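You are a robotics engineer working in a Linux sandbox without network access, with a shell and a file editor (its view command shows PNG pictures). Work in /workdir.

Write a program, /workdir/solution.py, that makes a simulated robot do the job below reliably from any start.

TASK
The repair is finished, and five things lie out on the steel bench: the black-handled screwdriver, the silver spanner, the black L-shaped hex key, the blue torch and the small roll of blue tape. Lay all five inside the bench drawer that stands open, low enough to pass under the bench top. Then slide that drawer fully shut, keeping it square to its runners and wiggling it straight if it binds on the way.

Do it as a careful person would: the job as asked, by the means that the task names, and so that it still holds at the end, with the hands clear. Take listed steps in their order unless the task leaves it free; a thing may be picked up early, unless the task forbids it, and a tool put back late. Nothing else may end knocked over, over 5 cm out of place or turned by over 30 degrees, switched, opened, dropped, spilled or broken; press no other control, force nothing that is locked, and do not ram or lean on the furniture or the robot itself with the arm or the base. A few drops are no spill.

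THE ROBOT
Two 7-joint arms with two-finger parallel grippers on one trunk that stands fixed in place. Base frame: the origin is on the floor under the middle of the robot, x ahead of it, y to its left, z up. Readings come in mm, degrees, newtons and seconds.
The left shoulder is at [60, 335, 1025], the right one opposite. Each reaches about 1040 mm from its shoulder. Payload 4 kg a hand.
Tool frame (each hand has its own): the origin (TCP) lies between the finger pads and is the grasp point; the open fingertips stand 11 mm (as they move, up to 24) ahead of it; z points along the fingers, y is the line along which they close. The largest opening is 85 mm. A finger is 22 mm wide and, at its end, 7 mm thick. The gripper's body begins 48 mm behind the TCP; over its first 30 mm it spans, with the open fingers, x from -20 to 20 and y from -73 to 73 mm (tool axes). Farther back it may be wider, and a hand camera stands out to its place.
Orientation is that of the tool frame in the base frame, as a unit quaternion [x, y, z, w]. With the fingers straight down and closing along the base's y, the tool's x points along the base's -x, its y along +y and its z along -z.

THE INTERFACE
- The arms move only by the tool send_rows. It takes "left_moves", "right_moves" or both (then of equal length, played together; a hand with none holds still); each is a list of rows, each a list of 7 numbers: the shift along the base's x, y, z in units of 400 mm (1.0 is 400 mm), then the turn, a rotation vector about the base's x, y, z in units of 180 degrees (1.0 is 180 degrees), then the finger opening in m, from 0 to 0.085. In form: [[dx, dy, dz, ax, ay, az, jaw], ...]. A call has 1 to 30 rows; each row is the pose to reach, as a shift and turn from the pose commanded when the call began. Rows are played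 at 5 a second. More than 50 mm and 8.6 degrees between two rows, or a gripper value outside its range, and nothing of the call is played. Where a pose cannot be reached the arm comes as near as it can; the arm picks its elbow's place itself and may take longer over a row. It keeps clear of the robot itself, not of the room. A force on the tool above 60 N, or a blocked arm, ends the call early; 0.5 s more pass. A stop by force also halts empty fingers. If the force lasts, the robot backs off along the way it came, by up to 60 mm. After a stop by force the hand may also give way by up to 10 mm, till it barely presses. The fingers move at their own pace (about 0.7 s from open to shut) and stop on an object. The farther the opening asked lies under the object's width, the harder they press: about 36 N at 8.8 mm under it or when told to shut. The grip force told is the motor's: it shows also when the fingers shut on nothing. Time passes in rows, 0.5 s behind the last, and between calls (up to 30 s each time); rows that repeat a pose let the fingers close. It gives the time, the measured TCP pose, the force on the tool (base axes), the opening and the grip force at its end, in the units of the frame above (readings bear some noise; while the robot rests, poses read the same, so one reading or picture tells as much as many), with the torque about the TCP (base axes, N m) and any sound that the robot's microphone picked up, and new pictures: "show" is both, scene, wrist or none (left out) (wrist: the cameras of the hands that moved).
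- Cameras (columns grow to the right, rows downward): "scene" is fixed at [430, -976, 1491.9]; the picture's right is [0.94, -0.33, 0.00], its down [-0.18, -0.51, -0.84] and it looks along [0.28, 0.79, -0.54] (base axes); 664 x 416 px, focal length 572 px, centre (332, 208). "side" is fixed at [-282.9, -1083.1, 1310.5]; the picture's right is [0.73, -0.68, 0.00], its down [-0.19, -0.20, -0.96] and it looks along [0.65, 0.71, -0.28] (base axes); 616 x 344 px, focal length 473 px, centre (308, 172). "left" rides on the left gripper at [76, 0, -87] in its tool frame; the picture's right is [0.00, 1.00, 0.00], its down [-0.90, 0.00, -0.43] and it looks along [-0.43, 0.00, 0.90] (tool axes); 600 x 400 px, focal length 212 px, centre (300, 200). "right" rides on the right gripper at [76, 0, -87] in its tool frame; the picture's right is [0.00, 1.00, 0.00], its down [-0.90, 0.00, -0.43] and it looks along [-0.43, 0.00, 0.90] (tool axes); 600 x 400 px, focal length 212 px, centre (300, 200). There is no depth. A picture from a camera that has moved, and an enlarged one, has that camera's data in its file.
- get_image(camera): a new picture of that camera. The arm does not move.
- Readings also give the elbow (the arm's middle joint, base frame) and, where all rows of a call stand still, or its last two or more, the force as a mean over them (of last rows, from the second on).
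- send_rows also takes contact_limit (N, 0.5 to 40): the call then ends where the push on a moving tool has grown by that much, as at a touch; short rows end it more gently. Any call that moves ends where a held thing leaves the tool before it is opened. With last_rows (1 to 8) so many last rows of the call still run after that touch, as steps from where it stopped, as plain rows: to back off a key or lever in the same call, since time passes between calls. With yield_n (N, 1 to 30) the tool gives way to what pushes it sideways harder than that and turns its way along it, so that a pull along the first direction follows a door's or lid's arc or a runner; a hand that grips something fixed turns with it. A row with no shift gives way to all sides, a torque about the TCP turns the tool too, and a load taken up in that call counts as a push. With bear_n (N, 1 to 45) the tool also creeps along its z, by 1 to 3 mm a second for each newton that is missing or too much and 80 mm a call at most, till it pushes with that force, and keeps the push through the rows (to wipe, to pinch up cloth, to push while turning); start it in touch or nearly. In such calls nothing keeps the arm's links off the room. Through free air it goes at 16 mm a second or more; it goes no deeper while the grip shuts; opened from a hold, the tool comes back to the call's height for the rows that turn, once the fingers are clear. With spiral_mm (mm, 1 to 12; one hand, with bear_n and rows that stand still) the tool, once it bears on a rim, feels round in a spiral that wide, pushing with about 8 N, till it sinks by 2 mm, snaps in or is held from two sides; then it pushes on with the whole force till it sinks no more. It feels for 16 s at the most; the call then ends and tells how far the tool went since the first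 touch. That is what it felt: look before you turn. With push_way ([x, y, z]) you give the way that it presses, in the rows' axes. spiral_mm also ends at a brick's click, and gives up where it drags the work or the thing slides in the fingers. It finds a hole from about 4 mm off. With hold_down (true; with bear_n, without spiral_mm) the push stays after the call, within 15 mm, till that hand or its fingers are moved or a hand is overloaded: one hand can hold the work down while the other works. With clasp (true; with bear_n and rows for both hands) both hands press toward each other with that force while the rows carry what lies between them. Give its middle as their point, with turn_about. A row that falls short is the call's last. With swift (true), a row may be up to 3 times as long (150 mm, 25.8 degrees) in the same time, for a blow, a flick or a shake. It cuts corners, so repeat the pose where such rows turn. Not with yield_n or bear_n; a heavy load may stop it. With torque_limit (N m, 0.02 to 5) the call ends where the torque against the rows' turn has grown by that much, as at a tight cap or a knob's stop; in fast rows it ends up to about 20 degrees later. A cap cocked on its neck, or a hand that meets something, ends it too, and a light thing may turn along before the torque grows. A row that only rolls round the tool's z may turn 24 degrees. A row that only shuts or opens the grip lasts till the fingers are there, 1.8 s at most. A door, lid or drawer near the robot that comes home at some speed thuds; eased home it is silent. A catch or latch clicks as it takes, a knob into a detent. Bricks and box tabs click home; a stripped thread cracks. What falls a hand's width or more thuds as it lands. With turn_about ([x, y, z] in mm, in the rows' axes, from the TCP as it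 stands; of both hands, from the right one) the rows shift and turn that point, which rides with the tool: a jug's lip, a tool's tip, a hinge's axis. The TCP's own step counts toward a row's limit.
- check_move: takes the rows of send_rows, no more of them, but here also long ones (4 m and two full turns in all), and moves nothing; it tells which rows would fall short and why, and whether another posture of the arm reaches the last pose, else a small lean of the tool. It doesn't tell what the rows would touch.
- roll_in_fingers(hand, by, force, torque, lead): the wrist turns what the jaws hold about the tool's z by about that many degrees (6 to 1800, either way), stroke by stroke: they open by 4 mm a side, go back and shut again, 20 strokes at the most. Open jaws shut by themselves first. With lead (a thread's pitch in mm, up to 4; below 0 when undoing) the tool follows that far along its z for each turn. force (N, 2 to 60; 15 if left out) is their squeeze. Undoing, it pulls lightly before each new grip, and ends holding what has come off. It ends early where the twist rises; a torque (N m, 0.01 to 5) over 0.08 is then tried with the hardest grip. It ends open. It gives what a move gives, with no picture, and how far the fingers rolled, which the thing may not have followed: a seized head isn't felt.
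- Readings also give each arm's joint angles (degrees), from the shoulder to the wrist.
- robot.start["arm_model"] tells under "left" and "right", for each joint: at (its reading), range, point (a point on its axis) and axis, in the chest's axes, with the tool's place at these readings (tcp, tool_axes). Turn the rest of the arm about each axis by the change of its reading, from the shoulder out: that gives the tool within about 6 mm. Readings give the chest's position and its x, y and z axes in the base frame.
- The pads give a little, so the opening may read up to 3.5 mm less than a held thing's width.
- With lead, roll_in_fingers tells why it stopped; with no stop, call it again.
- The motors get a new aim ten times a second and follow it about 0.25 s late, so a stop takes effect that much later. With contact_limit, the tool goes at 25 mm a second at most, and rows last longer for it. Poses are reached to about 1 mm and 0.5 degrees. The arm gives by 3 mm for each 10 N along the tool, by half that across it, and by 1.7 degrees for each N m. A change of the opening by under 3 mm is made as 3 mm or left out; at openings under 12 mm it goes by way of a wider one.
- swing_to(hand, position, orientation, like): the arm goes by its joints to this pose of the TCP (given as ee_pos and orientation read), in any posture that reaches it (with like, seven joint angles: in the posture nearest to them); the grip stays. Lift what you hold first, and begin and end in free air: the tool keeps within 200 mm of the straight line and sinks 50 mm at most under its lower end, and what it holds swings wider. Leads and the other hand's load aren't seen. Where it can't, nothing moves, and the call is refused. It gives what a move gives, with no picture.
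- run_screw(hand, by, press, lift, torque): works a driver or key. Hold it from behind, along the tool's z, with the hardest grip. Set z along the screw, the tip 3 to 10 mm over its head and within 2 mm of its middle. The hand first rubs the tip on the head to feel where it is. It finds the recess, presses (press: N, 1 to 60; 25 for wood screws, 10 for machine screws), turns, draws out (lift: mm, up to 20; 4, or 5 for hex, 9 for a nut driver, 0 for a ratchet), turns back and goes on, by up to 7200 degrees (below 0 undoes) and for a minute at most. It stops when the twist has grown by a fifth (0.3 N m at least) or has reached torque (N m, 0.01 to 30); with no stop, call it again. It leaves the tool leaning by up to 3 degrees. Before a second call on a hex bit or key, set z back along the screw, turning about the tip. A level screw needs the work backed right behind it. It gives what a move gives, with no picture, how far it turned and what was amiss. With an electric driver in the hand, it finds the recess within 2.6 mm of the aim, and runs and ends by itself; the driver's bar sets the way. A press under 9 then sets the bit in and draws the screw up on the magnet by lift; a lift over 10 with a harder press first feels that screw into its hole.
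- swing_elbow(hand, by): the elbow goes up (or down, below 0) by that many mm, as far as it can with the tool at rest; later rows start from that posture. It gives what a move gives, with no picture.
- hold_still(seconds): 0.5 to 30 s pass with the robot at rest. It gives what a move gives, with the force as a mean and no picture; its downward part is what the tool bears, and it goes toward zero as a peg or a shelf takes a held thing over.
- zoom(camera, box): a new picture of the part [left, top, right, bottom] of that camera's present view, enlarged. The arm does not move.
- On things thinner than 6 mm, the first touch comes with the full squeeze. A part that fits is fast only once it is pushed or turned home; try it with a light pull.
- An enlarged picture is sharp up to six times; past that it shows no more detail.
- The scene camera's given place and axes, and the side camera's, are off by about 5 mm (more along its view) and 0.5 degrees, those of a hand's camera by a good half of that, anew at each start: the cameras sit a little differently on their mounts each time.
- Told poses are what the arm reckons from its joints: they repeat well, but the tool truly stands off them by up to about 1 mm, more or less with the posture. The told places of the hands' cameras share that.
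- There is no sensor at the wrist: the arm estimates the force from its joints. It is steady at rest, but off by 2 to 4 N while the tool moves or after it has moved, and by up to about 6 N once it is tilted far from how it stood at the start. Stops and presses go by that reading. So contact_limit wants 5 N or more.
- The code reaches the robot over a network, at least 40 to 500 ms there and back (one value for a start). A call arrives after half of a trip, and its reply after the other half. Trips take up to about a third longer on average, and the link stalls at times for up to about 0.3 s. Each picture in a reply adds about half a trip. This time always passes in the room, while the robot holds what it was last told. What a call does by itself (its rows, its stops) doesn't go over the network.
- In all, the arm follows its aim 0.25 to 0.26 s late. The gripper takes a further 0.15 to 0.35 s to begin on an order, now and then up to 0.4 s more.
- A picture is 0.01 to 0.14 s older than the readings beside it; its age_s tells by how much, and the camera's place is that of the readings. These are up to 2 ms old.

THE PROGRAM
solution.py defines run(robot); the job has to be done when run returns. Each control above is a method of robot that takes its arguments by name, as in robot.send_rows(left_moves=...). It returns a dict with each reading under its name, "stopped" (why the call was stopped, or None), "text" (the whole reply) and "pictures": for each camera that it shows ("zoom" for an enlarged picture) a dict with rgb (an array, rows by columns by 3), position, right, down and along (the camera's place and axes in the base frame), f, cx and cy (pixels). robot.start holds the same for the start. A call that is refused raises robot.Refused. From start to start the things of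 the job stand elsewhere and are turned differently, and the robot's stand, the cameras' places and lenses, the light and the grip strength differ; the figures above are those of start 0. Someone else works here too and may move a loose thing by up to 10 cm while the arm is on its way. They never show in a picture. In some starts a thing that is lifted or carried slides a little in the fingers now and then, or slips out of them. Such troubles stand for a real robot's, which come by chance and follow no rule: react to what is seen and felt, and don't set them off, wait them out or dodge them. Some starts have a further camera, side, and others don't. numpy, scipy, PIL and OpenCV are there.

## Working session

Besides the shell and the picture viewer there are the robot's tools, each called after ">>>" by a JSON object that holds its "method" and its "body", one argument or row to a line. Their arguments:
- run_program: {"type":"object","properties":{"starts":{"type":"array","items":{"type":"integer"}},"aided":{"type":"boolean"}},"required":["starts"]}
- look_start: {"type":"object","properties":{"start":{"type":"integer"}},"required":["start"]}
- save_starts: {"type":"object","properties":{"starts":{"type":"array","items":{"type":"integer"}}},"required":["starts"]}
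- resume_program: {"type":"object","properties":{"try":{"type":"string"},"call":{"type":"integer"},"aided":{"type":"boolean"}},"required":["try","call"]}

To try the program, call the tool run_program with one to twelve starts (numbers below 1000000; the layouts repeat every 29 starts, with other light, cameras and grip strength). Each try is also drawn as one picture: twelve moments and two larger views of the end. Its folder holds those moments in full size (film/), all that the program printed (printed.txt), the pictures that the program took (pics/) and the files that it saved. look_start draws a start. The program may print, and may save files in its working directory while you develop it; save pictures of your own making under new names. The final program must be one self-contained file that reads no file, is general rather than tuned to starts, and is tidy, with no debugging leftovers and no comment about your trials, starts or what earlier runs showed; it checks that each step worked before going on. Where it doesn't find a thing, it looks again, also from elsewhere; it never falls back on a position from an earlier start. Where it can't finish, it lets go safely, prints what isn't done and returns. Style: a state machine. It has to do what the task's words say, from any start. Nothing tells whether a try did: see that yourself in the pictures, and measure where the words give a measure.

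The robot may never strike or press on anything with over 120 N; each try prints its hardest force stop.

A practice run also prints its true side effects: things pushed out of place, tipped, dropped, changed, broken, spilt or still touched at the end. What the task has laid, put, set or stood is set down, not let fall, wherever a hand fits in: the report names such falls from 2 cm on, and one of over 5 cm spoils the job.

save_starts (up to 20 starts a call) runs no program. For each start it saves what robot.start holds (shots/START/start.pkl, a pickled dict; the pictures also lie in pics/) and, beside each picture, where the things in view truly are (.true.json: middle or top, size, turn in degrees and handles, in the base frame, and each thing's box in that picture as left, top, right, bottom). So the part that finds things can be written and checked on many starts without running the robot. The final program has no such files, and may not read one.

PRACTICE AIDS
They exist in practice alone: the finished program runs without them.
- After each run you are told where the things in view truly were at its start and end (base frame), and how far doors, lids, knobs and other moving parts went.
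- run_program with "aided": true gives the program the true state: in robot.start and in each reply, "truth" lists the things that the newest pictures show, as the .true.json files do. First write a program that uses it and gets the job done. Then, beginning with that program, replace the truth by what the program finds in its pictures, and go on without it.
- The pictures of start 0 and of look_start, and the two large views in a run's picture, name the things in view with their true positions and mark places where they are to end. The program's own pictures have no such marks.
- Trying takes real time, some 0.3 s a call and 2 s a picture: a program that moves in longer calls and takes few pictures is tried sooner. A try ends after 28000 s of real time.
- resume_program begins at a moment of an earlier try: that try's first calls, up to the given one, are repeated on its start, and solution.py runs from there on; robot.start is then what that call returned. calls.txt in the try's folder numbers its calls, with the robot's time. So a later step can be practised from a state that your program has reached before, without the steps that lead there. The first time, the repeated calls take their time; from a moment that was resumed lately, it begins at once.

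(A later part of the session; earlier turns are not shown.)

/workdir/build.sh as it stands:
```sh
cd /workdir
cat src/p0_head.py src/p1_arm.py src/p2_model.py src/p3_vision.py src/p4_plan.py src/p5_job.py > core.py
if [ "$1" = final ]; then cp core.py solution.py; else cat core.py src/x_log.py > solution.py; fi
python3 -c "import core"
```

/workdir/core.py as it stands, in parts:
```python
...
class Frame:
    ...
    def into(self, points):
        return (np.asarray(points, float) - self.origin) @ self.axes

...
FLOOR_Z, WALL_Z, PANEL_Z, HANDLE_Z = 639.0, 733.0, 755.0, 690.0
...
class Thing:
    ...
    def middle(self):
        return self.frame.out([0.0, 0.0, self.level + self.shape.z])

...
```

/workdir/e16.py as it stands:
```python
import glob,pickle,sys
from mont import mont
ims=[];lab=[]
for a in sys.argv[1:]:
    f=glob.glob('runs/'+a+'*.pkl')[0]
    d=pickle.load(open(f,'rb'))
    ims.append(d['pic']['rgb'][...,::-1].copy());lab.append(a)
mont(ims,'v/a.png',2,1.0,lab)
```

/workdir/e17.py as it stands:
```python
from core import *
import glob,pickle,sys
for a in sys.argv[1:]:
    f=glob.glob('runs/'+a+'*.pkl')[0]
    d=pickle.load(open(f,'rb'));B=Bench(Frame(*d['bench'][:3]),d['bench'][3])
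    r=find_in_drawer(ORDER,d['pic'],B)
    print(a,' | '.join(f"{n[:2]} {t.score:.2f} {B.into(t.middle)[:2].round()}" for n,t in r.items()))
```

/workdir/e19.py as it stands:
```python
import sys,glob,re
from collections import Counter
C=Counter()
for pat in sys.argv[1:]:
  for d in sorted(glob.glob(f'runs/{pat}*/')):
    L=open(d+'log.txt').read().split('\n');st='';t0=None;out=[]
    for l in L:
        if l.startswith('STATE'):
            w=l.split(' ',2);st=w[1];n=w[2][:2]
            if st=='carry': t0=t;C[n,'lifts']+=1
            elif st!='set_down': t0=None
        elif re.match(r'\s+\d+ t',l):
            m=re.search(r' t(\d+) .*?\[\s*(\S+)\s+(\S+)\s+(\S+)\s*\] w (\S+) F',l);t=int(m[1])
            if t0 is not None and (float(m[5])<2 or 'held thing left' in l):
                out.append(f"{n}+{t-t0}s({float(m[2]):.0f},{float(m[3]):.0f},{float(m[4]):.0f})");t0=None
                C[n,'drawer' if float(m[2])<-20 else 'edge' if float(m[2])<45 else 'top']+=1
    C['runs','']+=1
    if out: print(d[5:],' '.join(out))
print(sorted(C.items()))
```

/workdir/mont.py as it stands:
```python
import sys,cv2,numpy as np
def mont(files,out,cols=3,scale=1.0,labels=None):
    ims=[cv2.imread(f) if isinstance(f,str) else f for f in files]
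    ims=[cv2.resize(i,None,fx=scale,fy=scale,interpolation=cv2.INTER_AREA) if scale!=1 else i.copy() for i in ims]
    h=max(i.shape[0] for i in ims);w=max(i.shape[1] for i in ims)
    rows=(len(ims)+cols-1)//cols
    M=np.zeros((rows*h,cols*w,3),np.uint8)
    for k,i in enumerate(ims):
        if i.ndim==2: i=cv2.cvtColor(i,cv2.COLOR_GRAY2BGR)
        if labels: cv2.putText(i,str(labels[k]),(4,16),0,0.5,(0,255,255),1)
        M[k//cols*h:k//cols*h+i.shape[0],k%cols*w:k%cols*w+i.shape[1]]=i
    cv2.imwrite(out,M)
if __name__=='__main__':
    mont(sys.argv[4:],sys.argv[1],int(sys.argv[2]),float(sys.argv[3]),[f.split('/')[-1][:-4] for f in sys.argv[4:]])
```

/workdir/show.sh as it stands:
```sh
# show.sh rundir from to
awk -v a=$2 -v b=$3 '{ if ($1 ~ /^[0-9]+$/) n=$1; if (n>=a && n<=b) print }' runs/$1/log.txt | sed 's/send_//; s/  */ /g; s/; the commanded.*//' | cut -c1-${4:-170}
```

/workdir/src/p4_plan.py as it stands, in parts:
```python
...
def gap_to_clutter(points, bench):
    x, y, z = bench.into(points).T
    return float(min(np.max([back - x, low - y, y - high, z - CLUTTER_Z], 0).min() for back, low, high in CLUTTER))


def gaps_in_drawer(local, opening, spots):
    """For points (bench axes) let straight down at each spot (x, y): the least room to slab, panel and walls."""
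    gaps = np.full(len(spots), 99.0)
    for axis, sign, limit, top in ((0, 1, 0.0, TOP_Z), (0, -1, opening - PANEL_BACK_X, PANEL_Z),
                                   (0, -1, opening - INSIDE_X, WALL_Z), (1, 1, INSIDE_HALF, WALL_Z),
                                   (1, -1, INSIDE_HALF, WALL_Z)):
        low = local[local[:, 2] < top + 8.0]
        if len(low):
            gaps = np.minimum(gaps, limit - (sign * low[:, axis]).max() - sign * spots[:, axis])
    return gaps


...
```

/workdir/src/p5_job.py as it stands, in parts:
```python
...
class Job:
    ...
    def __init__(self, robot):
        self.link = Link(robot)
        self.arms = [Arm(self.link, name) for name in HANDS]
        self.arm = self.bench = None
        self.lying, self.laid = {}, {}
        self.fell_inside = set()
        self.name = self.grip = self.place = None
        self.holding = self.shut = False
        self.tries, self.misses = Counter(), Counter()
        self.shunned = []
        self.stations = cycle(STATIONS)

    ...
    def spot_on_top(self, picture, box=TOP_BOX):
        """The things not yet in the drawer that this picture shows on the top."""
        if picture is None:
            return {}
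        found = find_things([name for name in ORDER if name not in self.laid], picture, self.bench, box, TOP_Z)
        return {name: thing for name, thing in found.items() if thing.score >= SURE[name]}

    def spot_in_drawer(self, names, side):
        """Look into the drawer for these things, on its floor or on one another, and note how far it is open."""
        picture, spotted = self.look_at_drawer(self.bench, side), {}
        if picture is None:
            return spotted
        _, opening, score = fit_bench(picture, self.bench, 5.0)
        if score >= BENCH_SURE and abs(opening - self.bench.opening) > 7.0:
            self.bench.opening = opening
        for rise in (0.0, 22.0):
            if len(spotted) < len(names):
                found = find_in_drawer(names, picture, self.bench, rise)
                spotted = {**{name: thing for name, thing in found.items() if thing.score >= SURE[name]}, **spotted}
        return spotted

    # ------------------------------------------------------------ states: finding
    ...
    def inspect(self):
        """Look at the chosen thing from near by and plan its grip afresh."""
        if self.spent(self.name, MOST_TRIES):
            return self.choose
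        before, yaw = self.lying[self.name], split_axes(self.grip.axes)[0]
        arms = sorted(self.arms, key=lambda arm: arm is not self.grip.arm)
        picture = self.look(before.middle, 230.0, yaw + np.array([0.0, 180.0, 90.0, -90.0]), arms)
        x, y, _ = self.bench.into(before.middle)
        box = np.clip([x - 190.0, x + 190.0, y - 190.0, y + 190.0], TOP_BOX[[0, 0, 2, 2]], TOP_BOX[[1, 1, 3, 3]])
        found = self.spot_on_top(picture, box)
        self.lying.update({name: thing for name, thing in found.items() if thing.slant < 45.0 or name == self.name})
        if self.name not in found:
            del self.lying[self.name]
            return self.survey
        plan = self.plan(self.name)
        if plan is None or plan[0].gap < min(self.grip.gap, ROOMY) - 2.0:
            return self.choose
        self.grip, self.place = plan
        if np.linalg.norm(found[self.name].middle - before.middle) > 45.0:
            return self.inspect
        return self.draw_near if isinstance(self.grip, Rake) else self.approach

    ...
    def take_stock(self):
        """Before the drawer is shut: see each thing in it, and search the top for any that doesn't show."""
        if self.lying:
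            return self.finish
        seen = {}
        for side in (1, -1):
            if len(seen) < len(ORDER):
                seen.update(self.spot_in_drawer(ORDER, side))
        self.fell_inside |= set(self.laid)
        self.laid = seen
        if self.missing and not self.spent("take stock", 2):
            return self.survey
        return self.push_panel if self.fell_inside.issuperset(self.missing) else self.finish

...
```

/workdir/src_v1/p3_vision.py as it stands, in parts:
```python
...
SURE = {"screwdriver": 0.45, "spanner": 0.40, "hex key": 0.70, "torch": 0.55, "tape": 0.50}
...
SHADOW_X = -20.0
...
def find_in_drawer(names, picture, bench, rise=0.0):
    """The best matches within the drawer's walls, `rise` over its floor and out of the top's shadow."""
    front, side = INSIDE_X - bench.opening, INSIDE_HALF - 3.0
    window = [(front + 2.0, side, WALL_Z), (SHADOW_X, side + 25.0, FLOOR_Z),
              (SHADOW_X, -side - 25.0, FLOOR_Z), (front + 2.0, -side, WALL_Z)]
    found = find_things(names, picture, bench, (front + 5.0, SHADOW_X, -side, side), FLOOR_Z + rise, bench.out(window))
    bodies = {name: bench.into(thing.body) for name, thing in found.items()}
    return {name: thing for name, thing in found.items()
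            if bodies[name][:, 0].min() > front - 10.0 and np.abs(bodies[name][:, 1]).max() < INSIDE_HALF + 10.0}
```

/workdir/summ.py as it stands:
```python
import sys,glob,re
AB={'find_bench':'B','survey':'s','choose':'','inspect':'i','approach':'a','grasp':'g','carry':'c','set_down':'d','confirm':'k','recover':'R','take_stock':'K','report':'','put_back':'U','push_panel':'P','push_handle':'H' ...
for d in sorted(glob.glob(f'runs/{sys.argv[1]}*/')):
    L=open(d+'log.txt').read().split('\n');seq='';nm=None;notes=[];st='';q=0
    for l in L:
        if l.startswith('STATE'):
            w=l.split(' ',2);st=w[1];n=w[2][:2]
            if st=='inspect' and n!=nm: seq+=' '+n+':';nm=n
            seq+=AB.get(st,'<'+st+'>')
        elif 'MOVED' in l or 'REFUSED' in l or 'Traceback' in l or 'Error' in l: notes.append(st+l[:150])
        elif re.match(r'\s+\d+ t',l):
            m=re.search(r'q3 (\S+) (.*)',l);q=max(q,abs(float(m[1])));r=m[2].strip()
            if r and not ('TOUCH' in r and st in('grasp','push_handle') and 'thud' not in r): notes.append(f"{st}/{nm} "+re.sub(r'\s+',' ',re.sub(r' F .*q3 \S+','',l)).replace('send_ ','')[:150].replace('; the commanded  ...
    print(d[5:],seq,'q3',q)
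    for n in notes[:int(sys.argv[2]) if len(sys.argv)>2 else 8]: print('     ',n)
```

```bash
cd /workdir && python3 - <<'EOF'
def sub(p, a, b):
    s=open(p).read(); assert s.count(a)==1,(p,a,s.count(a)); open(p,'w').write(s.replace(a,b))
P='src/p4_plan.py'; J='src/p5_job.py'; V='src/p3_vision.py'
sub(J,'''        return {name: thing for name, thing in found.items() if thing.score >= SURE[name]}

''','''        return {name: thing for name, thing in found.items()
                if thing.score >= SURE[name] and can_rest(thing, self.bench)}

''')
sub(P,'''def gaps_in_drawer(''','''def can_rest(thing, bench):
    """Whether a thing could lie there: mostly over the top, and not in the trays."""
    return (bench.into(thing.body)[:, 0] > 4.0).mean() > 0.55 and gap_to_clutter(thing.middle[None], bench) > 0.0


def gaps_in_drawer(''')
sub(J,'''                spotted = {**{name: thing for name, thing in found.items() if thing.score >= SURE[name]}, **spotted}
        return spotted
''','''                spotted = {**{name: thing for name, thing in found.items() if self.believes(thing)}, **spotted}
        return spotted

    def believes(self, thing):
        """Whether a match in the drawer is good enough; a weaker one will do where the thing was laid."""
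        name = thing.shape.name
        expected = name in self.laid and np.linalg.norm(thing.middle - self.laid[name].middle) < 15.0
        return thing.score >= SURE[name] * (0.7 if expected else 1.0)
''')
sub(J,'''        if self.lying:
            return self.finish
        seen = {}
''','''        seen = {}
''')
sub(J,'''        self.fell_inside |= set(self.laid)
        self.laid = seen
''','''        self.fell_inside |= set(self.laid)
        self.laid, self.lying = seen, {}
''')
sub(J,'''        plan = self.plan(self.name)
        if plan is None or''','''        self.fell_inside.discard(self.name)
        plan = self.plan(self.name)
        if plan is None or''')
sub(J,'''search the top for any that''','''search the top afresh for any that''')
EOF
sed -i 's/fell_inside/went_inside/g' src/p5_job.py; sh build.sh
```

```text
(no output)
```

>>> {"method": "run_program", "body": {
  "starts": [1001,1010,1013,1014,1015,1016,1017,1018,1019,1020,1021,1022]
}}

```text
start 1001: the program ran to its end; ended at 407 s after 206 calls; force stops 0; side effects: none; picture: runs/031_start1001/film.png
truly, at the start (base frame, mm): hex key middle [765.0, -266.0, 803.0], turned -127.0 degrees; inside of the right bench drawer top [570.0, -48.0, 639.0], turned -90.0 degrees; cross screwdriver middle [835.0, 92.0, 815.0], turned 98.0 degrees; spanner middle [662.0, -68.0, 804.0], turned -85.0 degrees; insulating tape middle [946.0, 146.0, 809.0], turned 173.0 degrees; torch middle [940.0, -169.0, 822.0], turned 47.0 degrees; right bench drawer middle [468.0, -48.0, 673.0], slid to 260.0 (shut 0.0, open 340.0)
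truly, at the end (base frame, mm): hex key middle [761.0, -189.0, 642.0], turned -90.0 degrees; cross screwdriver middle [698.0, -137.0, 654.0], turned 87.0 degrees; spanner middle [747.0, -36.0, 643.0], turned -89.0 degrees; insulating tape middle [740.0, 97.0, 648.0], turned 99.0 degrees; torch middle [685.0, 51.0, 661.0], turned 105.0 degrees; right bench drawer middle [728.0, -48.0, 673.0], slid to 0.0 (shut 0.0, open 340.0)
truly, parts that move: right bench drawer slides from 0 (shut) to 340 (open) mm: 260 at the start, 0 to 260 on the way, 0 at the end; left bench drawer slides from 0 (shut) to 340 (open) mm: 0 at the start, 0 to 0 on the way, 0 at the end
All five things are in the drawer and it is shut.

start 1010: the program ran to its end; ended at 577 s after 234 calls; force stops 0; side effects: none; picture: runs/031_start1010/film.png
truly, at the start (base frame, mm): hex key middle [751.0, -185.0, 803.0], turned 172.0 degrees; inside of the right bench drawer top [470.0, -48.0, 639.0], turned -90.0 degrees; cross screwdriver middle [584.0, 286.0, 815.0], turned 54.0 degrees; spanner middle [507.0, -134.0, 804.0], turned 84.0 degrees; insulating tape middle [859.0, 185.0, 809.0], turned 170.0 degrees; torch middle [843.0, -4.0, 822.0], turned 151.0 degrees; right bench drawer middle [368.0, -48.0, 673.0], slid to 260.0 (shut 0.0, open 340.0)
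truly, at the end (base frame, mm): hex key middle [661.0, -184.0, 642.0], turned -90.0 degrees; cross screwdriver middle [598.0, -142.0, 654.0], turned -90.0 degrees; spanner middle [642.0, -28.0, 643.0], turned 91.0 degrees; insulating tape middle [654.0, 111.0, 648.0], turned -124.0 degrees; torch middle [586.0, 70.0, 661.0], turned -89.0 degrees; right bench drawer middle [628.0, -48.0, 673.0], slid to 0.0 (shut 0.0, open 340.0)
truly, parts that move: right bench drawer slides from 0 (shut) to 340 (open) mm: 260 at the start, 0 to 260 on the way, 0 at the end; left bench drawer slides from 0 (shut) to 340 (open) mm: 0 at the start, 0 to 0 on the way, 0 at the end; tare button slides from 0 (shut) to 2 (open) mm: -0 at the start, -0 to -0 on the way, -0 at the end
The screwdriver slipped out of the fingers.
The screwdriver slipped out of the fingers.
All five things are in the drawer and it is shut.

start 1013: the program ran to its end; ended at 335 s after 158 calls; force stops 0; side effects: none; picture: runs/031_start1013/film.png
truly, at the start (base frame, mm): hex key middle [456.0, -672.0, 803.0], turned 23.0 degrees; inside of the right bench drawer top [546.0, -472.0, 639.0], turned -135.0 degrees; cross screwdriver middle [848.0, -421.0, 815.0], turned -31.0 degrees; spanner middle [675.0, -664.0, 804.0], turned 178.0 degrees; insulating tape middle [582.0, -561.0, 809.0], turned -165.0 degrees; torch middle [546.0, -850.0, 822.0], turned -150.0 degrees; right bench drawer middle [474.0, -400.0, 673.0], slid to 260.0 (shut 0.0, open 340.0)
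truly, at the end (base frame, mm): hex key middle [759.0, -487.0, 642.0], turned 45.0 degrees; cross screwdriver middle [704.0, -495.0, 654.0], turned 44.0 degrees; spanner middle [656.0, -607.0, 643.0], turned -135.0 degrees; insulating tape middle [560.0, -697.0, 648.0], turned -90.0 degrees; torch middle [557.0, -618.0, 661.0], turned -151.0 degrees; right bench drawer middle [658.0, -584.0, 673.0], slid to 0.0 (shut 0.0, open 340.0)
truly, parts that move: right bench drawer slides from 0 (shut) to 340 (open) mm: 260 at the start, -0 to 260 on the way, 0 at the end
All five things are in the drawer and it is shut.

start 1014: the program ran to its end; ended at 417 s after 162 calls; force stops 0; side effects: none; picture: runs/031_start1014/film.png
truly, at the start (base frame, mm): hex key middle [565.0, -255.0, 803.0], turned -29.0 degrees; inside of the right bench drawer top [470.0, -48.0, 639.0], turned -90.0 degrees; cross screwdriver middle [518.0, 322.0, 815.0], turned -51.0 degrees; spanner middle [679.0, -100.0, 804.0], turned 72.0 degrees; insulating tape middle [564.0, 112.0, 809.0], turned 165.0 degrees; torch middle [759.0, -296.0, 822.0], turned -161.0 degrees; right bench drawer middle [368.0, -48.0, 673.0], slid to 260.0 (shut 0.0, open 340.0)
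truly, at the end (base frame, mm): hex key middle [656.0, -188.0, 642.0], turned -91.0 degrees; cross screwdriver middle [605.0, -90.0, 654.0], turned -91.0 degrees; spanner middle [642.0, -29.0, 643.0], turned 90.0 degrees; insulating tape middle [639.0, 100.0, 648.0], turned 29.0 degrees; torch middle [600.0, 61.0, 664.0], turned -15.0 degrees; right bench drawer middle [628.0, -48.0, 673.0], slid to -0.0 (shut 0.0, open 340.0)
truly, parts that move: right bench drawer slides from 0 (shut) to 340 (open) mm: 260 at the start, -0 to 266.2 on the way, -0 at the end
All five things are in the drawer and it is shut.

start 1015: the program ran to its end; ended at 568 s after 245 calls; force stops 0; side effects: none; picture: runs/031_start1015/film.png
truly, at the start (base frame, mm): hex key middle [772.0, -339.0, 803.0], turned 117.0 degrees; inside of the right bench drawer top [670.0, -48.0, 639.0], turned -90.0 degrees; cross screwdriver middle [900.0, 219.0, 815.0], turned -82.0 degrees; spanner middle [707.0, 35.0, 804.0], turned -60.0 degrees; insulating tape middle [752.0, 197.0, 809.0], turned 30.0 degrees; torch middle [969.0, -189.0, 822.0], turned 165.0 degrees; right bench drawer middle [568.0, -48.0, 673.0], slid to 260.0 (shut 0.0, open 340.0)
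truly, at the end (base frame, mm): hex key middle [859.0, -190.0, 642.0], turned -91.0 degrees; cross screwdriver middle [799.0, 39.0, 654.0], turned -89.0 degrees; spanner middle [846.0, -26.0, 643.0], turned -90.0 degrees; insulating tape middle [862.0, 103.0, 648.0], turned 1.0 degrees; torch middle [797.0, -150.0, 661.0], turned -90.0 degrees; right bench drawer middle [828.0, -48.0, 673.0], slid to 0.0 (shut 0.0, open 340.0)
truly, parts that move: right bench drawer slides from 0 (shut) to 340 (open) mm: 260 at the start, -0 to 260 on the way, 0 at the end; left bench drawer slides from 0 (shut) to 340 (open) mm: 0 at the start, 0 to 0 on the way, 0 at the end
The hex key slipped out of the fingers.
All five things are in the drawer and it is shut.

start 1016: the program ran to its end; ended at 513 s after 238 calls; force stops 0; side effects: none; picture: runs/031_start1016/film.png
truly, at the start (base frame, mm): hex key middle [784.0, -236.0, 803.0], turned -94.0 degrees; inside of the right bench drawer top [520.0, 2.0, 639.0], turned -90.0 degrees; cross screwdriver middle [587.0, 334.0, 815.0], turned -3.0 degrees; spanner middle [614.0, -141.0, 804.0], turned 100.0 degrees; insulating tape middle [761.0, 239.0, 809.0], turned -5.0 degrees; torch middle [894.0, -96.0, 822.0], turned 15.0 degrees; right bench drawer middle [418.0, 2.0, 673.0], slid to 260.0 (shut 0.0, open 340.0)
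truly, at the end (base frame, mm): hex key middle [712.0, -129.0, 642.0], turned -90.0 degrees; cross screwdriver middle [642.0, -87.0, 654.0], turned -93.0 degrees; spanner middle [694.0, 29.0, 643.0], turned 91.0 degrees; insulating tape middle [691.0, 156.0, 648.0], turned -122.0 degrees; torch middle [630.0, 111.0, 661.0], turned 105.0 degrees; right bench drawer middle [678.0, 2.0, 673.0], slid to 0.1 (shut 0.0, open 340.0)
truly, parts that move: right bench drawer slides from 0 (shut) to 340 (open) mm: 260 at the start, 0.1 to 260 on the way, 0.1 at the end; tare button slides from 0 (shut) to 2 (open) mm: -0 at the start, -0 to -0 on the way, -0 at the end; left bench drawer slides from 0 (shut) to 340 (open) mm: 0 at the start, 0 to 0 on the way, 0 at the end
The hex key slipped out of the fingers.
The tape slipped out of the fingers.
The tape slipped out of the fingers.
All five things are in the drawer and it is shut.

start 1017: the program ran to its end; ended at 443 s after 203 calls; force stops 0; side effects: none; picture: runs/031_start1017/film.png
truly, at the start (base frame, mm): hex key middle [669.0, -418.0, 803.0], turned -42.0 degrees; inside of the right bench drawer top [570.0, -148.0, 639.0], turned -90.0 degrees; cross screwdriver middle [803.0, 145.0, 815.0], turned 97.0 degrees; spanner middle [661.0, -183.0, 804.0], turned -87.0 degrees; insulating tape middle [812.0, -47.0, 809.0], turned -38.0 degrees; torch middle [930.0, -138.0, 822.0], turned 69.0 degrees; right bench drawer middle [468.0, -148.0, 673.0], slid to 260.0 (shut 0.0, open 340.0)
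truly, at the end (base frame, mm): hex key middle [715.0, -1.0, 642.0], turned 89.0 degrees; cross screwdriver middle [698.0, -233.0, 654.0], turned 92.0 degrees; spanner middle [741.0, -134.0, 643.0], turned -90.0 degrees; insulating tape middle [763.0, -286.0, 648.0], turned -156.0 degrees; torch middle [684.0, -25.0, 661.0], turned -74.0 degrees; right bench drawer middle [728.0, -148.0, 673.0], slid to 0.0 (shut 0.0, open 340.0)
truly, parts that move: right bench drawer slides from 0 (shut) to 340 (open) mm: 260 at the start, 0 to 260 on the way, 0 at the end; left bench drawer slides from 0 (shut) to 340 (open) mm: 0 at the start, 0 to 0 on the way, 0 at the end
All five things are in the drawer and it is shut.

start 1018: the program ran to its end; ended at 450 s after 178 calls; force stops 0; side effects: none; picture: runs/031_start1018/film.png
truly, at the start (base frame, mm): hex key middle [734.0, -258.0, 803.0], turned -117.0 degrees; inside of the right bench drawer top [470.0, -48.0, 639.0], turned -90.0 degrees; cross screwdriver middle [655.0, -14.0, 815.0], turned 11.0 degrees; spanner middle [502.0, -82.0, 804.0], turned 77.0 degrees; insulating tape middle [627.0, 233.0, 809.0], turned -41.0 degrees; torch middle [836.0, -13.0, 822.0], turned -95.0 degrees; right bench drawer middle [368.0, -48.0, 673.0], slid to 260.0 (shut 0.0, open 340.0)
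truly, at the end (base frame, mm): hex key middle [659.0, -190.0, 642.0], turned -90.0 degrees; cross screwdriver middle [595.0, -144.0, 654.0], turned -91.0 degrees; spanner middle [643.0, -27.0, 643.0], turned 91.0 degrees; insulating tape middle [638.0, 103.0, 648.0], turned -116.0 degrees; torch middle [593.0, 55.0, 660.0], turned -77.0 degrees; right bench drawer middle [628.0, -48.0, 673.0], slid to 0.0 (shut 0.0, open 340.0)
truly, parts that move: right bench drawer slides from 0 (shut) to 340 (open) mm: 260 at the start, -0 to 260 on the way, 0 at the end; left bench drawer slides from 0 (shut) to 340 (open) mm: 0 at the start, 0 to 0 on the way, 0 at the end
All five things are in the drawer and it is shut.

start 1019: the program ran to its end; ended at 397 s after 171 calls; force stops 0; side effects: none; picture: runs/031_start1019/film.png
truly, at the start (base frame, mm): hex key middle [589.0, -316.0, 803.0], turned 7.0 degrees; inside of the right bench drawer top [520.0, 2.0, 639.0], turned -90.0 degrees; cross screwdriver middle [610.0, 353.0, 815.0], turned 124.0 degrees; spanner middle [620.0, -17.0, 804.0], turned -150.0 degrees; insulating tape middle [765.0, 22.0, 809.0], turned 127.0 degrees; torch middle [809.0, -194.0, 822.0], turned 172.0 degrees; right bench drawer middle [418.0, 2.0, 673.0], slid to 260.0 (shut 0.0, open 340.0)
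truly, at the end (base frame, mm): hex key middle [679.0, 140.0, 642.0], turned 89.0 degrees; cross screwdriver middle [641.0, -86.0, 654.0], turned 91.0 degrees; spanner middle [693.0, -16.0, 643.0], turned 90.0 degrees; insulating tape middle [721.0, -142.0, 648.0], turned 140.0 degrees; torch middle [638.0, 108.0, 661.0], turned -90.0 degrees; right bench drawer middle [678.0, 2.0, 673.0], slid to 0.0 (shut 0.0, open 340.0)
truly, parts that move: right bench drawer slides from 0 (shut) to 340 (open) mm: 260 at the start, -0 to 260.4 on the way, 0 at the end
All five things are in the drawer and it is shut.

start 1020: the program ran to its end; ended at 570 s after 238 calls; force stops 0; side effects: none; picture: runs/031_start1020/film.png
truly, at the start (base frame, mm): hex key middle [656.0, -265.0, 803.0], turned -92.0 degrees; inside of the right bench drawer top [620.0, 2.0, 639.0], turned -90.0 degrees; cross screwdriver middle [746.0, 340.0, 815.0], turned -9.0 degrees; spanner middle [853.0, -190.0, 804.0], turned 35.0 degrees; insulating tape middle [834.0, 115.0, 809.0], turned 63.0 degrees; torch middle [845.0, -23.0, 822.0], turned -177.0 degrees; right bench drawer middle [518.0, 2.0, 673.0], slid to 260.0 (shut 0.0, open 340.0)
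truly, at the end (base frame, mm): hex key middle [808.0, -134.0, 642.0], turned -91.0 degrees; cross screwdriver middle [692.0, 13.0, 654.0], turned -90.0 degrees; spanner middle [794.0, 21.0, 643.0], turned 90.0 degrees; insulating tape middle [806.0, 141.0, 648.0], turned -74.0 degrees; torch middle [741.0, -103.0, 661.0], turned -94.0 degrees; right bench drawer middle [778.0, 2.0, 673.0], slid to -0.0 (shut 0.0, open 340.0)
truly, parts that move: right bench drawer slides from 0 (shut) to 340 (open) mm: 260 at the start, -0 to 260.4 on the way, -0 at the end; tare button slides from 0 (shut) to 2 (open) mm: -0 at the start, -0 to -0 on the way, -0 at the end
Not done: the screwdriver is not seen in the drawer.

start 1021: the program ran to its end; ended at 418 s after 170 calls; force stops 0; side effects: none; picture: runs/031_start1021/film.png
truly, at the start (base frame, mm): hex key middle [607.0, -364.0, 803.0], turned 150.0 degrees; inside of the right bench drawer top [470.0, -48.0, 639.0], turned -90.0 degrees; cross screwdriver middle [733.0, 141.0, 815.0], turned 98.0 degrees; spanner middle [521.0, -138.0, 804.0], turned 87.0 degrees; insulating tape middle [629.0, 225.0, 809.0], turned -47.0 degrees; torch middle [798.0, -104.0, 822.0], turned 102.0 degrees; right bench drawer middle [368.0, -48.0, 673.0], slid to 260.0 (shut 0.0, open 340.0)
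truly, at the end (base frame, mm): hex key middle [658.0, 84.0, 642.0], turned -91.0 degrees; cross screwdriver middle [597.0, -138.0, 654.0], turned 90.0 degrees; spanner middle [641.0, -69.0, 643.0], turned 90.0 degrees; insulating tape middle [659.0, -192.0, 648.0], turned 118.0 degrees; torch middle [590.0, 55.0, 661.0], turned 90.0 degrees; right bench drawer middle [628.0, -48.0, 673.0], slid to 0.0 (shut 0.0, open 340.0)
truly, parts that move: right bench drawer slides from 0 (shut) to 340 (open) mm: 260 at the start, -0 to 260.7 on the way, 0 at the end
All five things are in the drawer and it is shut.

start 1022: the program ran to its end; ended at 414 s after 178 calls; force stops 0; side effects: none; picture: runs/031_start1022/film.png
truly, at the start (base frame, mm): hex key middle [597.0, -238.0, 803.0], turned 9.0 degrees; inside of the right bench drawer top [570.0, 52.0, 639.0], turned -90.0 degrees; cross screwdriver middle [690.0, 353.0, 815.0], turned 58.0 degrees; spanner middle [623.0, 101.0, 804.0], turned -166.0 degrees; insulating tape middle [876.0, 263.0, 809.0], turned -18.0 degrees; torch middle [784.0, -37.0, 822.0], turned 177.0 degrees; right bench drawer middle [468.0, 52.0, 673.0], slid to 260.0 (shut 0.0, open 340.0)
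truly, at the end (base frame, mm): hex key middle [734.0, -88.0, 642.0], turned 90.0 degrees; cross screwdriver middle [696.0, 137.0, 654.0], turned -89.0 degrees; spanner middle [746.0, 69.0, 643.0], turned 91.0 degrees; insulating tape middle [761.0, 195.0, 648.0], turned -61.0 degrees; torch middle [686.0, -61.0, 661.0], turned 75.0 degrees; right bench drawer middle [728.0, 52.0, 673.0], slid to -0.0 (shut 0.0, open 340.0)
truly, parts that move: right bench drawer slides from 0 (shut) to 340 (open) mm: 260 at the start, 0 to 260 on the way, -0 at the end; tare button slides from 0 (shut) to 2 (open) mm: -0 at the start, -0 to -0 on the way, -0 at the end
All five things are in the drawer and it is shut.
```

```bash
cd /workdir && python3 summ.py 031 6 | cut -c1-170 | grep -v "thud$"; python3 e19.py 031; grep -E "SEEN|GRIP" runs/031_start1014/log.txt | tail -5 | cut -c1-200;  grep -E "SEEN|GRIP" runs/031_start1020/log.txt | tail -12 | cut -c1-200; ls runs/031_start1020 | grep -E "confirm|stock" | tr '\n' ' '; ls runs/031_start1014 | grep -E "confirm|stock" | tr '\n' ' '
```

```text
031_start1001/ Bs sc:iagcdiagcdk sp:iagcdk he:iagcdk ta:iagcdiagcdk to:iagcdiagcdkKPPHF q3 71.1
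031_start1010/ Bs sc:iagcRsiagcRsiagcdk sp:iagcdk he:iagcdk ta:iagcdk to:iagcdkKsKPPHF q3 56.5
      carry/sc  30 t82 l 11 [ 96.4 209.6 859.6] w 20.8 row 6 (left hand): the held thing left the tool 
      carry/sc  54 t135 l 19 [ 98.6 25.5 858.9] w 0.0 row 15 (left hand): the held thing left the tool 
031_start1013/ Bs sc:iagcdk sp:iagcdk he:iagcdk ta:iagcdk to:iagcdkKPPHHF q3 74.4
031_start1014/ Bs sc:iagcdk sp:iagcdk he:iagcdk ta:iagcdk to:iagcdkKPPHF q3 38.5
      set_down/to  127 t324 r 5 8.0 [-127.5 106.5 678.2] w 28.5 row 5 (right hand): TOUCH 
      set_down/to  128 t326 r 4 8.0 [-125.9 106.9 677.7] w 28.5 row 4 (right hand): TOUCH 
031_start1015/ Bs sc:iagcdiagcdk sp:iagcdk he:iagcdiagcRsiagcdiagcdk ta:iagcdk to:iagcdiagcdkKPPHF q3 63.2
      carry/he  108 t251 r 13 [ 95.8 -130.9 839.1] w 0.0 row 7 (right hand): the held thing left the tool 
031_start1016/ Bs sc:iaiiagcdk sp:iagcdk he:iagcRsiagcdk ta:iagcRsiagcRsiagcdk to:iagcdiagcdkKPPHF q3 38.6
      carry/he  87 t196 r 13 [ 165.4 -183.6 837. ] w 0.0 row 8 (right hand): the held thing left the tool 
      carry/ta  128 t276 l 12 [175.9 181.7 844.8] w 9.1 row 7 (left hand): the held thing left the tool 
      carry/ta  145 t302 l 13 [101.3 128.7 842.9] w 0.0 row 12 (left hand): the held thing left the tool 
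      set_down/to  187 t387 r 2 8.0 [ 207.2 -151. 843.5] w 29.3 row 2 (right hand): TOUCH 
031_start1017/ Bs sc:iagcdk sp:iagcdk he:iagcdk ta:iaiiagcdiagcdk to:iagcdiagcdkKPPHF q3 80.2
      set_down/to  168 t362 r 7 8.0 [-120.4 107.2 677.6] w 28.4 row 7 (right hand): TOUCH 
      set_down/to  169 t364 r 3 8.0 [-120.3 107.4 677.6] w 28.4 row 3 (right hand): TOUCH 
031_start1018/ Bs sc:iagcdk sp:iagcdk he:iagcdk ta:iagcdk to:iagcdkKPPHHF q3 46.4
031_start1019/ Bs sc:iagcdk sp:iagcdk he:iagcdk ta:iagcdk to:iagcdkKPPHF q3 49.0
031_start1020/ Bs sc:iagcdk sp:iagcdk he:iagcdk ta:iagcdiagcdk to:iagcdkKsKsKPPHF q3 67.3
      set_down/to  140 t314 r 17 8.0 [-128.9 -113.6 689.1] w 25.6 row 17 (right hand): TOUCH 
      set_down/to  141 t316 r 3 8.0 [-128.9 -114.2 689.1] w 25.6 row 3 (right hand): TOUCH 
031_start1021/ Bs sc:iagcdk sp:iagcdk he:iagcdk ta:iagcdk to:iagcdkKPPHF q3 57.5
031_start1022/ Bs sc:iagcdk sp:iagcdk he:iagcdk ta:iagcdiagcdk to:iagcdkKPPHF q3 42.3
031_start1010/ sc+3s(96,210,860) sc+5s(99,26,859)
031_start1015/ he+10s(96,-131,839)
031_start1016/ he+3s(165,-184,837) ta+4s(176,182,845) ta+7s(101,129,843)
[(('he', 'lifts'), 16), (('he', 'top'), 2), (('runs', ''), 12), (('sc', 'lifts'), 16), (('sc', 'top'), 2), (('sp', 'lifts'), 12), (('ta', 'lifts'), 18), (('ta', 'top'), 2), (('to', 'lifts'), 16)]
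  SEEN to 0.87 [ 300. -245.]  | sc* 0.91 [-110.  -33.]  | sp* 0.69 [-74.  23.]  | he* 0.93 [ -58. -137.]  | ta* 0.79 [-75. 151.] 
  SEEN to 0.81 [ 289. -248.]  | sc* 0.91 [-110.  -33.]  | sp* 0.69 [-74.  23.]  | he* 0.93 [ -58. -137.]  | ta* 0.79 [-75. 151.] 
  GRIP right hold -18.0 turn 0.0 pitch -10 roll -18 open 54.0 firm True gap 99 pos [ 305.4 -247.7  833.4] place [-112.  102.  658.] -15
  SEEN sc* 0.91 [-115.  -33.]  | sp* 0.46 [-77.  23.]  | he* 0.93 [ -63. -137.]  | ta* 0.75 [-80. 155.]  | to* 0.77 [-121.  117.] 
  SEEN to* 0.89 [-124.  110.]  | ta* 0.73 [-85. 151.]  | sc* 0.91 [-120.  -38.]  | he* 0.96 [ -69. -141.]  | sp* 0.46 [-81.  17.] 
  GRIP left hold 0.0 turn 345.0 pitch 20 roll 0 open 85.0 firm True gap 56 pos [218.9 112.5 823.3] place [110. 130. 817.] 0
  SEEN to 0.67 [235. -29.]  | ta 0.92 [110. 128.]  | sc* 0.57 [-124.   91.]  | sp* 0.67 [-72.  15.]  | he* 0.96 [ -57. -139.] 
  GRIP left hold 0.0 turn 345.0 pitch 0 roll 0 open 85.0 firm True gap 99 pos [110.5 128.3 821. ] place [-63. 138. 656.] -135
  SEEN to 0.67 [235. -29.]  | sc* 0.57 [-124.   91.]  | sp* 0.48 [-76.  18.]  | he* 0.87 [ -62. -139.]  | ta* 0.82 [-64. 137.] 
  SEEN to 0.92 [236. -27.]  | sc* 0.57 [-124.   91.]  | sp* 0.48 [-76.  18.]  | he* 0.87 [ -62. -139.]  | ta* 0.82 [-64. 137.] 
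  GRIP right hold 2.0 turn 180.0 pitch 20 roll 12 open 54.0 firm True gap 99 pos [229.8 -30.2 831.8] place [-129. -108.  658.] -90
  SEEN sc* 0.57 [-124.   91.]  | sp* 0.70 [-72.  15.]  | he* 0.96 [ -57. -139.]  | ta* 0.89 [-61. 136.]  | to* 0.81 [-126. -117.] 
  SEEN to* 0.91 [-130. -110.]  | ta* 0.84 [-65. 135.]  | he* 0.92 [ -62. -139.]  | sp* 0.68 [-77.  17.] 
  SEEN to* 0.91 [-130. -110.]  | ta* 0.84 [-65. 135.]  | he* 0.92 [ -62. -139.]  | sp* 0.68 [-77.  17.] 
  SEEN to* 0.88 [-130. -110.]  | ta* 0.82 [-64. 137.]  | he* 0.87 [ -62. -139.]  | sp* 0.46 [-75.  18.] 
  SEEN to* 0.88 [-130. -110.]  | ta* 0.82 [-64. 137.]  | he* 0.87 [ -62. -139.]  | sp* 0.46 [-75.  18.] 
  SEEN to* 0.88 [-130. -110.]  | ta* 0.82 [-64. 137.]  | he* 0.86 [ -61. -139.]  | sp* 0.38 [-75.  19.] 
p034_confirm.pkl p059_confirm.pkl p081_confirm.pkl p121_confirm.pkl p146_confirm.pkl p148_take_stock.pkl p151_take_stock.pkl p179_take_stock.pkl p183_take_stock.pkl p208_take_stock.pkl p212_take_stock.pkl p038_confirm.pkl p065_confirm.pkl p086_confirm.pkl p108_confirm.pkl p133_confirm.pkl p136_take_stock.pkl 
```

```bash
cd /workdir && python3 e16.py 031_start1020/p059 031_start1020/p148 031_start1020/p151 031_start1014/p136; python3 e17.py 031_start1020/p059 031_start1020/p148 031_start1020/p151; sh show.sh 031_start1014 118 133 150 | grep -v SEEN
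```

```text
031_start1020/p059 ta 0.02 [-171.   90.] | sc 0.10 [-175.    1.] | he 0.73 [-178.   64.] | sp 0.69 [-72.  16.]
031_start1020/p148 to 0.82 [-126. -116.] | ta 0.89 [-60. 136.] | sc 0.00 [-175.   11.] | he 0.96 [ -57. -139.] | sp 0.70 [-72.  16.]
031_start1020/p151 to 0.91 [-130. -110.] | ta 0.84 [-65. 135.] | sc 0.00 [-179.   12.] | he 0.92 [ -62. -139.] | sp 0.68 [-77.  17.]
 118 t295 r 3 [ 305.7 -248.4 833.6] w 28.5 F [1.4, -0.2, -0.2] q3 20.8 
STATE carry torch
 119 t296 r 2 [ 305.4 -247.5 847.3] w 28.5 F [0.8, -0.4, -2.2] q3 21.3 
 120 t300 r 13 [202.4 -70. 847.8] w 28.5 F [1.2, -0.2, -3.4] q3 19.9 
 121 t303 r 13 [ 99.9 105.8 847.3] w 28.5 F [0.8, -1.1, -2.6] q3 20.5 
 122 t306 r 13 [ 99.9 105.4 848.8] w 28.5 F [0.7, -0.1, -2.6] q3 8.7 
 123 t310 r 12 [100.1 106.3 847.7] w 28.5 F [1.0, -0.5, -1.8] q3 -4.2 
 124 t314 r 15 [-125.7 105.9 849.3] w 28.5 F [0.9, -0.7, -1.8] q3 -6.3 
STATE set_down torch
 125 t318 r 17 8.0 [-124.6 105.7 764.8] w 28.5 F [3.7, -0.8, -0.7] q3 -6.3 
 126 t322 r 17 8.0 [-127.3 105.9 680.4] w 28.5 F [2.0, 0.0, -1.2] q3 -6.1 
 127 t324 r 5 8.0 [-127.5 106.5 678.2] w 28.5 F [0.4, -0.9, -1.4] q3 -5.3 row 5 (right hand): TOUCH 
 128 t326 r 4 8.0 [-125.9 106.9 677.7] w 28.5 F [0.3, -0.6, -2.7] q3 -5.2 row 4 (right hand): TOUCH 
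 129 t328 r 3 [-126. 106.9 677.7] w 40.8 F [0.2, -1.3, -0.2] q3 -5.2 
 130 t329 r 4 [-126.3 106.8 718. ] w 40.8 F [0.8, -0.5, -0.7] q3 -4.9 
 131 t331 r 6 [-125.8 106.5 905.4] w 40.8 F [-0.3, 0.0, -0.2] q3 -4.0 
STATE confirm torch
 132 t334 r 11 [-110.2 10.4 985.8] w 85.2 F [0.2, 0.3, -0.1] q3 17.0 
 133 get_image
STATE choose torch
STATE take_stock torch
```

View /workdir/v/a.png

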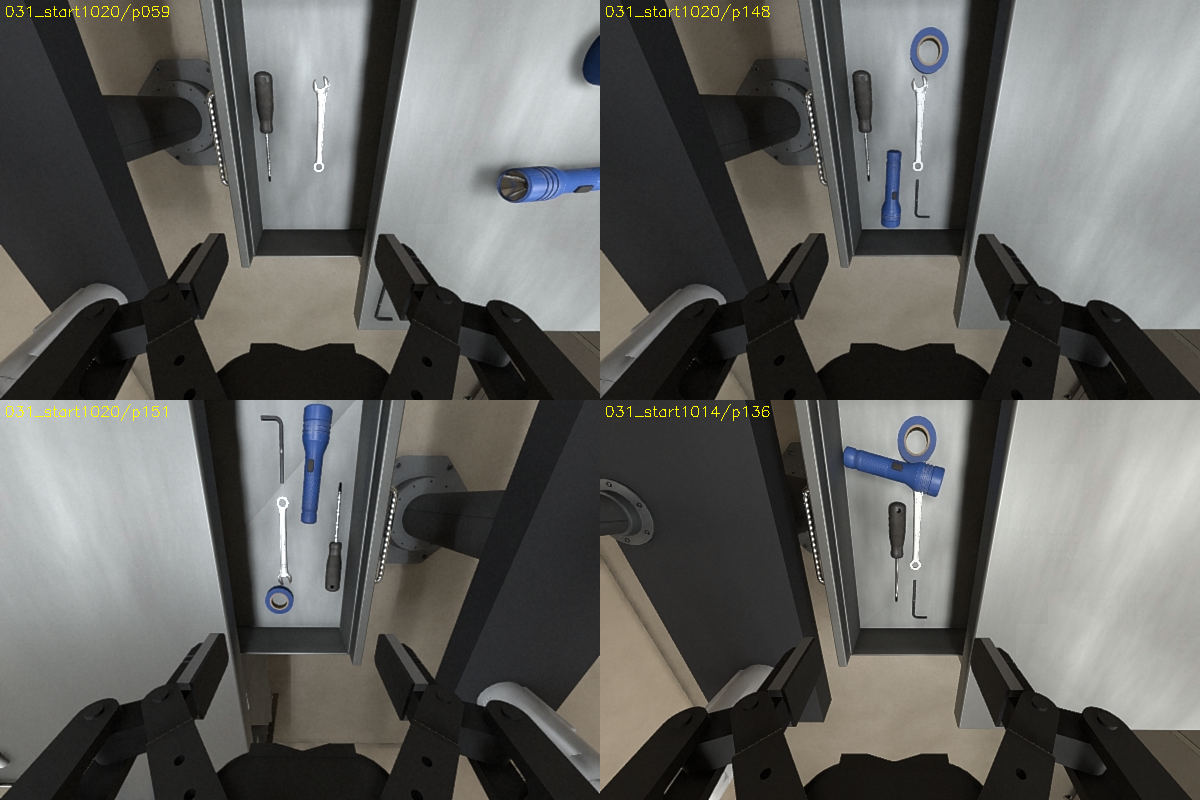

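```bash
cd /workdir && cat e10.py; python3 e10.py 011 012 028 029 > v/before.txt 2>&1; python3 - <<'EOF'
def sub(p, a, b):
    s=open(p).read(); assert s.count(a)==1,(p,a,s.count(a)); open(p,'w').write(s.replace(a,b))
V='src/p3_vision.py'
sub(V,'''    window = [(front + 2.0, side, WALL_Z), (SHADOW_X, side + 25.0, FLOOR_Z),
              (SHADOW_X, -side - 25.0, FLOOR_Z), (front + 2.0, -side, WALL_Z)]
''','''    window = [(x, y, FLOOR_Z) for x, y in ((front + 2.0, side + 25.0), (SHADOW_X, side + 25.0),
                                           (SHADOW_X, -side - 25.0), (front + 2.0, -side - 25.0))]
''')
EOF
sh build.sh; python3 e10.py 011 012 028 029 > v/after.txt 2>&1; tail -12 v/before.txt | cut -c1-200; echo; tail -12 v/after.txt | cut -c1-200; python3 e17.py 031_start1020/p059 031_start1020/p148 031_start1020/p151 031_start1014/p136
```

```text
from core import *
import glob,pickle,sys
from multiprocessing import Pool
TN = {'screwdriver':'cross screwdriver','spanner':'spanner','hex key':'hex key','tape':'insulating tape','torch':'torch'}
def f(fn):
    d=pickle.load(open(fn,'rb'));B=Bench(Frame(*d['bench'][:3]),d['bench'][3])
    r=find_in_drawer(ORDER,d['pic'],B);o=[]
    for n in ORDER:
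        c=np.array(d['truth'][TN[n]]['centre']);pres=c[2]<760
        t=r.get(n);e=np.linalg.norm((t.middle-c)[:2]) if t else -1
        o.append((n,pres,t.score if t else 0,e,fn))
    return o
if __name__=='__main__':
    fs=[x for p in sys.argv[1:] for x in glob.glob(f'runs/{p}*/p*confirm.pkl')+glob.glob(f'runs/{p}*/p*take_stock.pkl')]
    with Pool(2) as P: R=sum(P.map(f,fs),[])
    for n in ORDER:
        pr=sorted([r for r in R if r[0]==n and r[1]],key=lambda r:r[2]);ab=sorted([r for r in R if r[0]==n and not r[1]],key=lambda r:-r[2])
        print(n,len(pr),'present low',[(round(float(r[2]),2),round(r[3]),r[4][5:-12]) for r in pr[:4]],'med',round(np.median([r[2] for r in pr]),2),'maxerr',round(max(r[3] for r in pr)))
        print('   absent',len(ab),[(round(float(r[2]),2),r[4][5:-12]) for r in ab[:3]])
screwdriver 170 present low [(0.58, 5, '029_start20/p105'), (0.61, 5, '029_start20/p170'), (0.61, 7, '029_start20/p173_ta'), (0.61, 5, '029_start17/p215')] med 0.91 maxerr 13
   absent 4 [(0.0, '011_start9/p092'), (0.0, '011_start9/p114'), (0.0, '011_start9/p071')]
spanner 142 present low [(0.42, 9, '028_start1/p157_ta'), (0.43, 9, '028_start1/p090'), (0.44, 1, '028_start21/p215'), (0.44, 3, '029_start20/p105')] med 0.63 maxerr 11
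   absent 32 [(0.36, '028_start1/p043'), (0.36, '029_start24/p044'), (0.35, '028_start16/p036')]
hex key 110 present low [(0.66, 4, '029_start17/p220_ta'), (0.67, 4, '029_start17/p215'), (0.68, 4, '029_start17/p217_ta'), (0.72, 3, '029_start17/p251_ta')] med 0.94 maxerr 10
   absent 64 [(0.55, '012_start18/p059'), (0.4, '011_start11/p089'), (0.39, '012_start17/p033')]
tape 86 present low [(0.76, 5, '029_start15/p153'), (0.77, 4, '028_start25/p152_ta'), (0.78, 1, '011_start7/p132'), (0.8, 4, '029_start24/p140')] med 0.88 maxerr 11
   absent 88 [(0.22, '011_start6/p147'), (0.05, '011_start7/p082'), (0.05, '012_start18/p080')]
torch 58 present low [(0.8, 6, '029_start17/p251_ta'), (0.8, 6, '029_start24/p143_ta'), (0.8, 8, '029_start19/p152_ta'), (0.8, 8, '029_start19/p150')] med 0.84 maxerr 16
   absent 116 [(0.15, '028_start21/p147'), (0.14, '028_start23/p119'), (0.14, '029_start20/p145')]

screwdriver 170 present low [(0.58, 5, '029_start20/p105'), (0.61, 5, '029_start20/p170'), (0.61, 7, '029_start20/p173_ta'), (0.61, 5, '029_start17/p215')] med 0.91 maxerr 13
   absent 4 [(0.0, '011_start9/p092'), (0.0, '011_start9/p114'), (0.0, '011_start9/p071')]
spanner 142 present low [(0.42, 9, '028_start1/p157_ta'), (0.43, 9, '028_start1/p090'), (0.44, 1, '028_start21/p215'), (0.44, 3, '029_start20/p105')] med 0.63 maxerr 11
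   absent 32 [(0.35, '029_start24/p044'), (0.34, '012_start18/p034'), (0.34, '011_start8/p032')]
hex key 110 present low [(0.66, 4, '029_start17/p220_ta'), (0.67, 4, '029_start17/p215'), (0.68, 4, '029_start17/p217_ta'), (0.72, 3, '029_start17/p251_ta')] med 0.94 maxerr 10
   absent 64 [(0.4, '011_start11/p089'), (0.39, '028_start21/p147'), (0.39, '028_start16/p058')]
tape 86 present low [(0.76, 5, '029_start15/p153'), (0.77, 4, '028_start25/p152_ta'), (0.78, 1, '011_start7/p132'), (0.8, 4, '029_start24/p140')] med 0.88 maxerr 11
   absent 88 [(0.22, '011_start6/p147'), (0.05, '011_start7/p082'), (0.05, '012_start18/p080')]
torch 58 present low [(0.8, 6, '029_start17/p251_ta'), (0.8, 6, '029_start24/p143_ta'), (0.8, 8, '029_start19/p152_ta'), (0.8, 8, '029_start19/p150')] med 0.84 maxerr 16
   absent 116 [(0.15, '028_start21/p147'), (0.14, '028_start23/p119'), (0.14, '029_start20/p145')]
031_start1020/p059 ta 0.02 [-171.   90.] | sc 0.87 [-175.   11.] | he 0.27 [-161. -206.] | sp 0.69 [-72.  16.]
031_start1020/p148 to 0.82 [-126. -116.] | ta 0.89 [-60. 136.] | sc 0.87 [-175.   11.] | he 0.96 [ -57. -139.] | sp 0.70 [-72.  16.]
031_start1020/p151 to 0.91 [-130. -110.] | ta 0.84 [-65. 135.] | sc 0.87 [-179.   12.] | he 0.92 [ -62. -139.] | sp 0.68 [-77.  17.]
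031_start1014/p136 to 0.89 [-124.  110.] | ta 0.73 [-85. 151.] | sc 0.91 [-120.  -38.] | he 0.96 [ -69. -141.] | sp 0.46 [-81.  17.]
```

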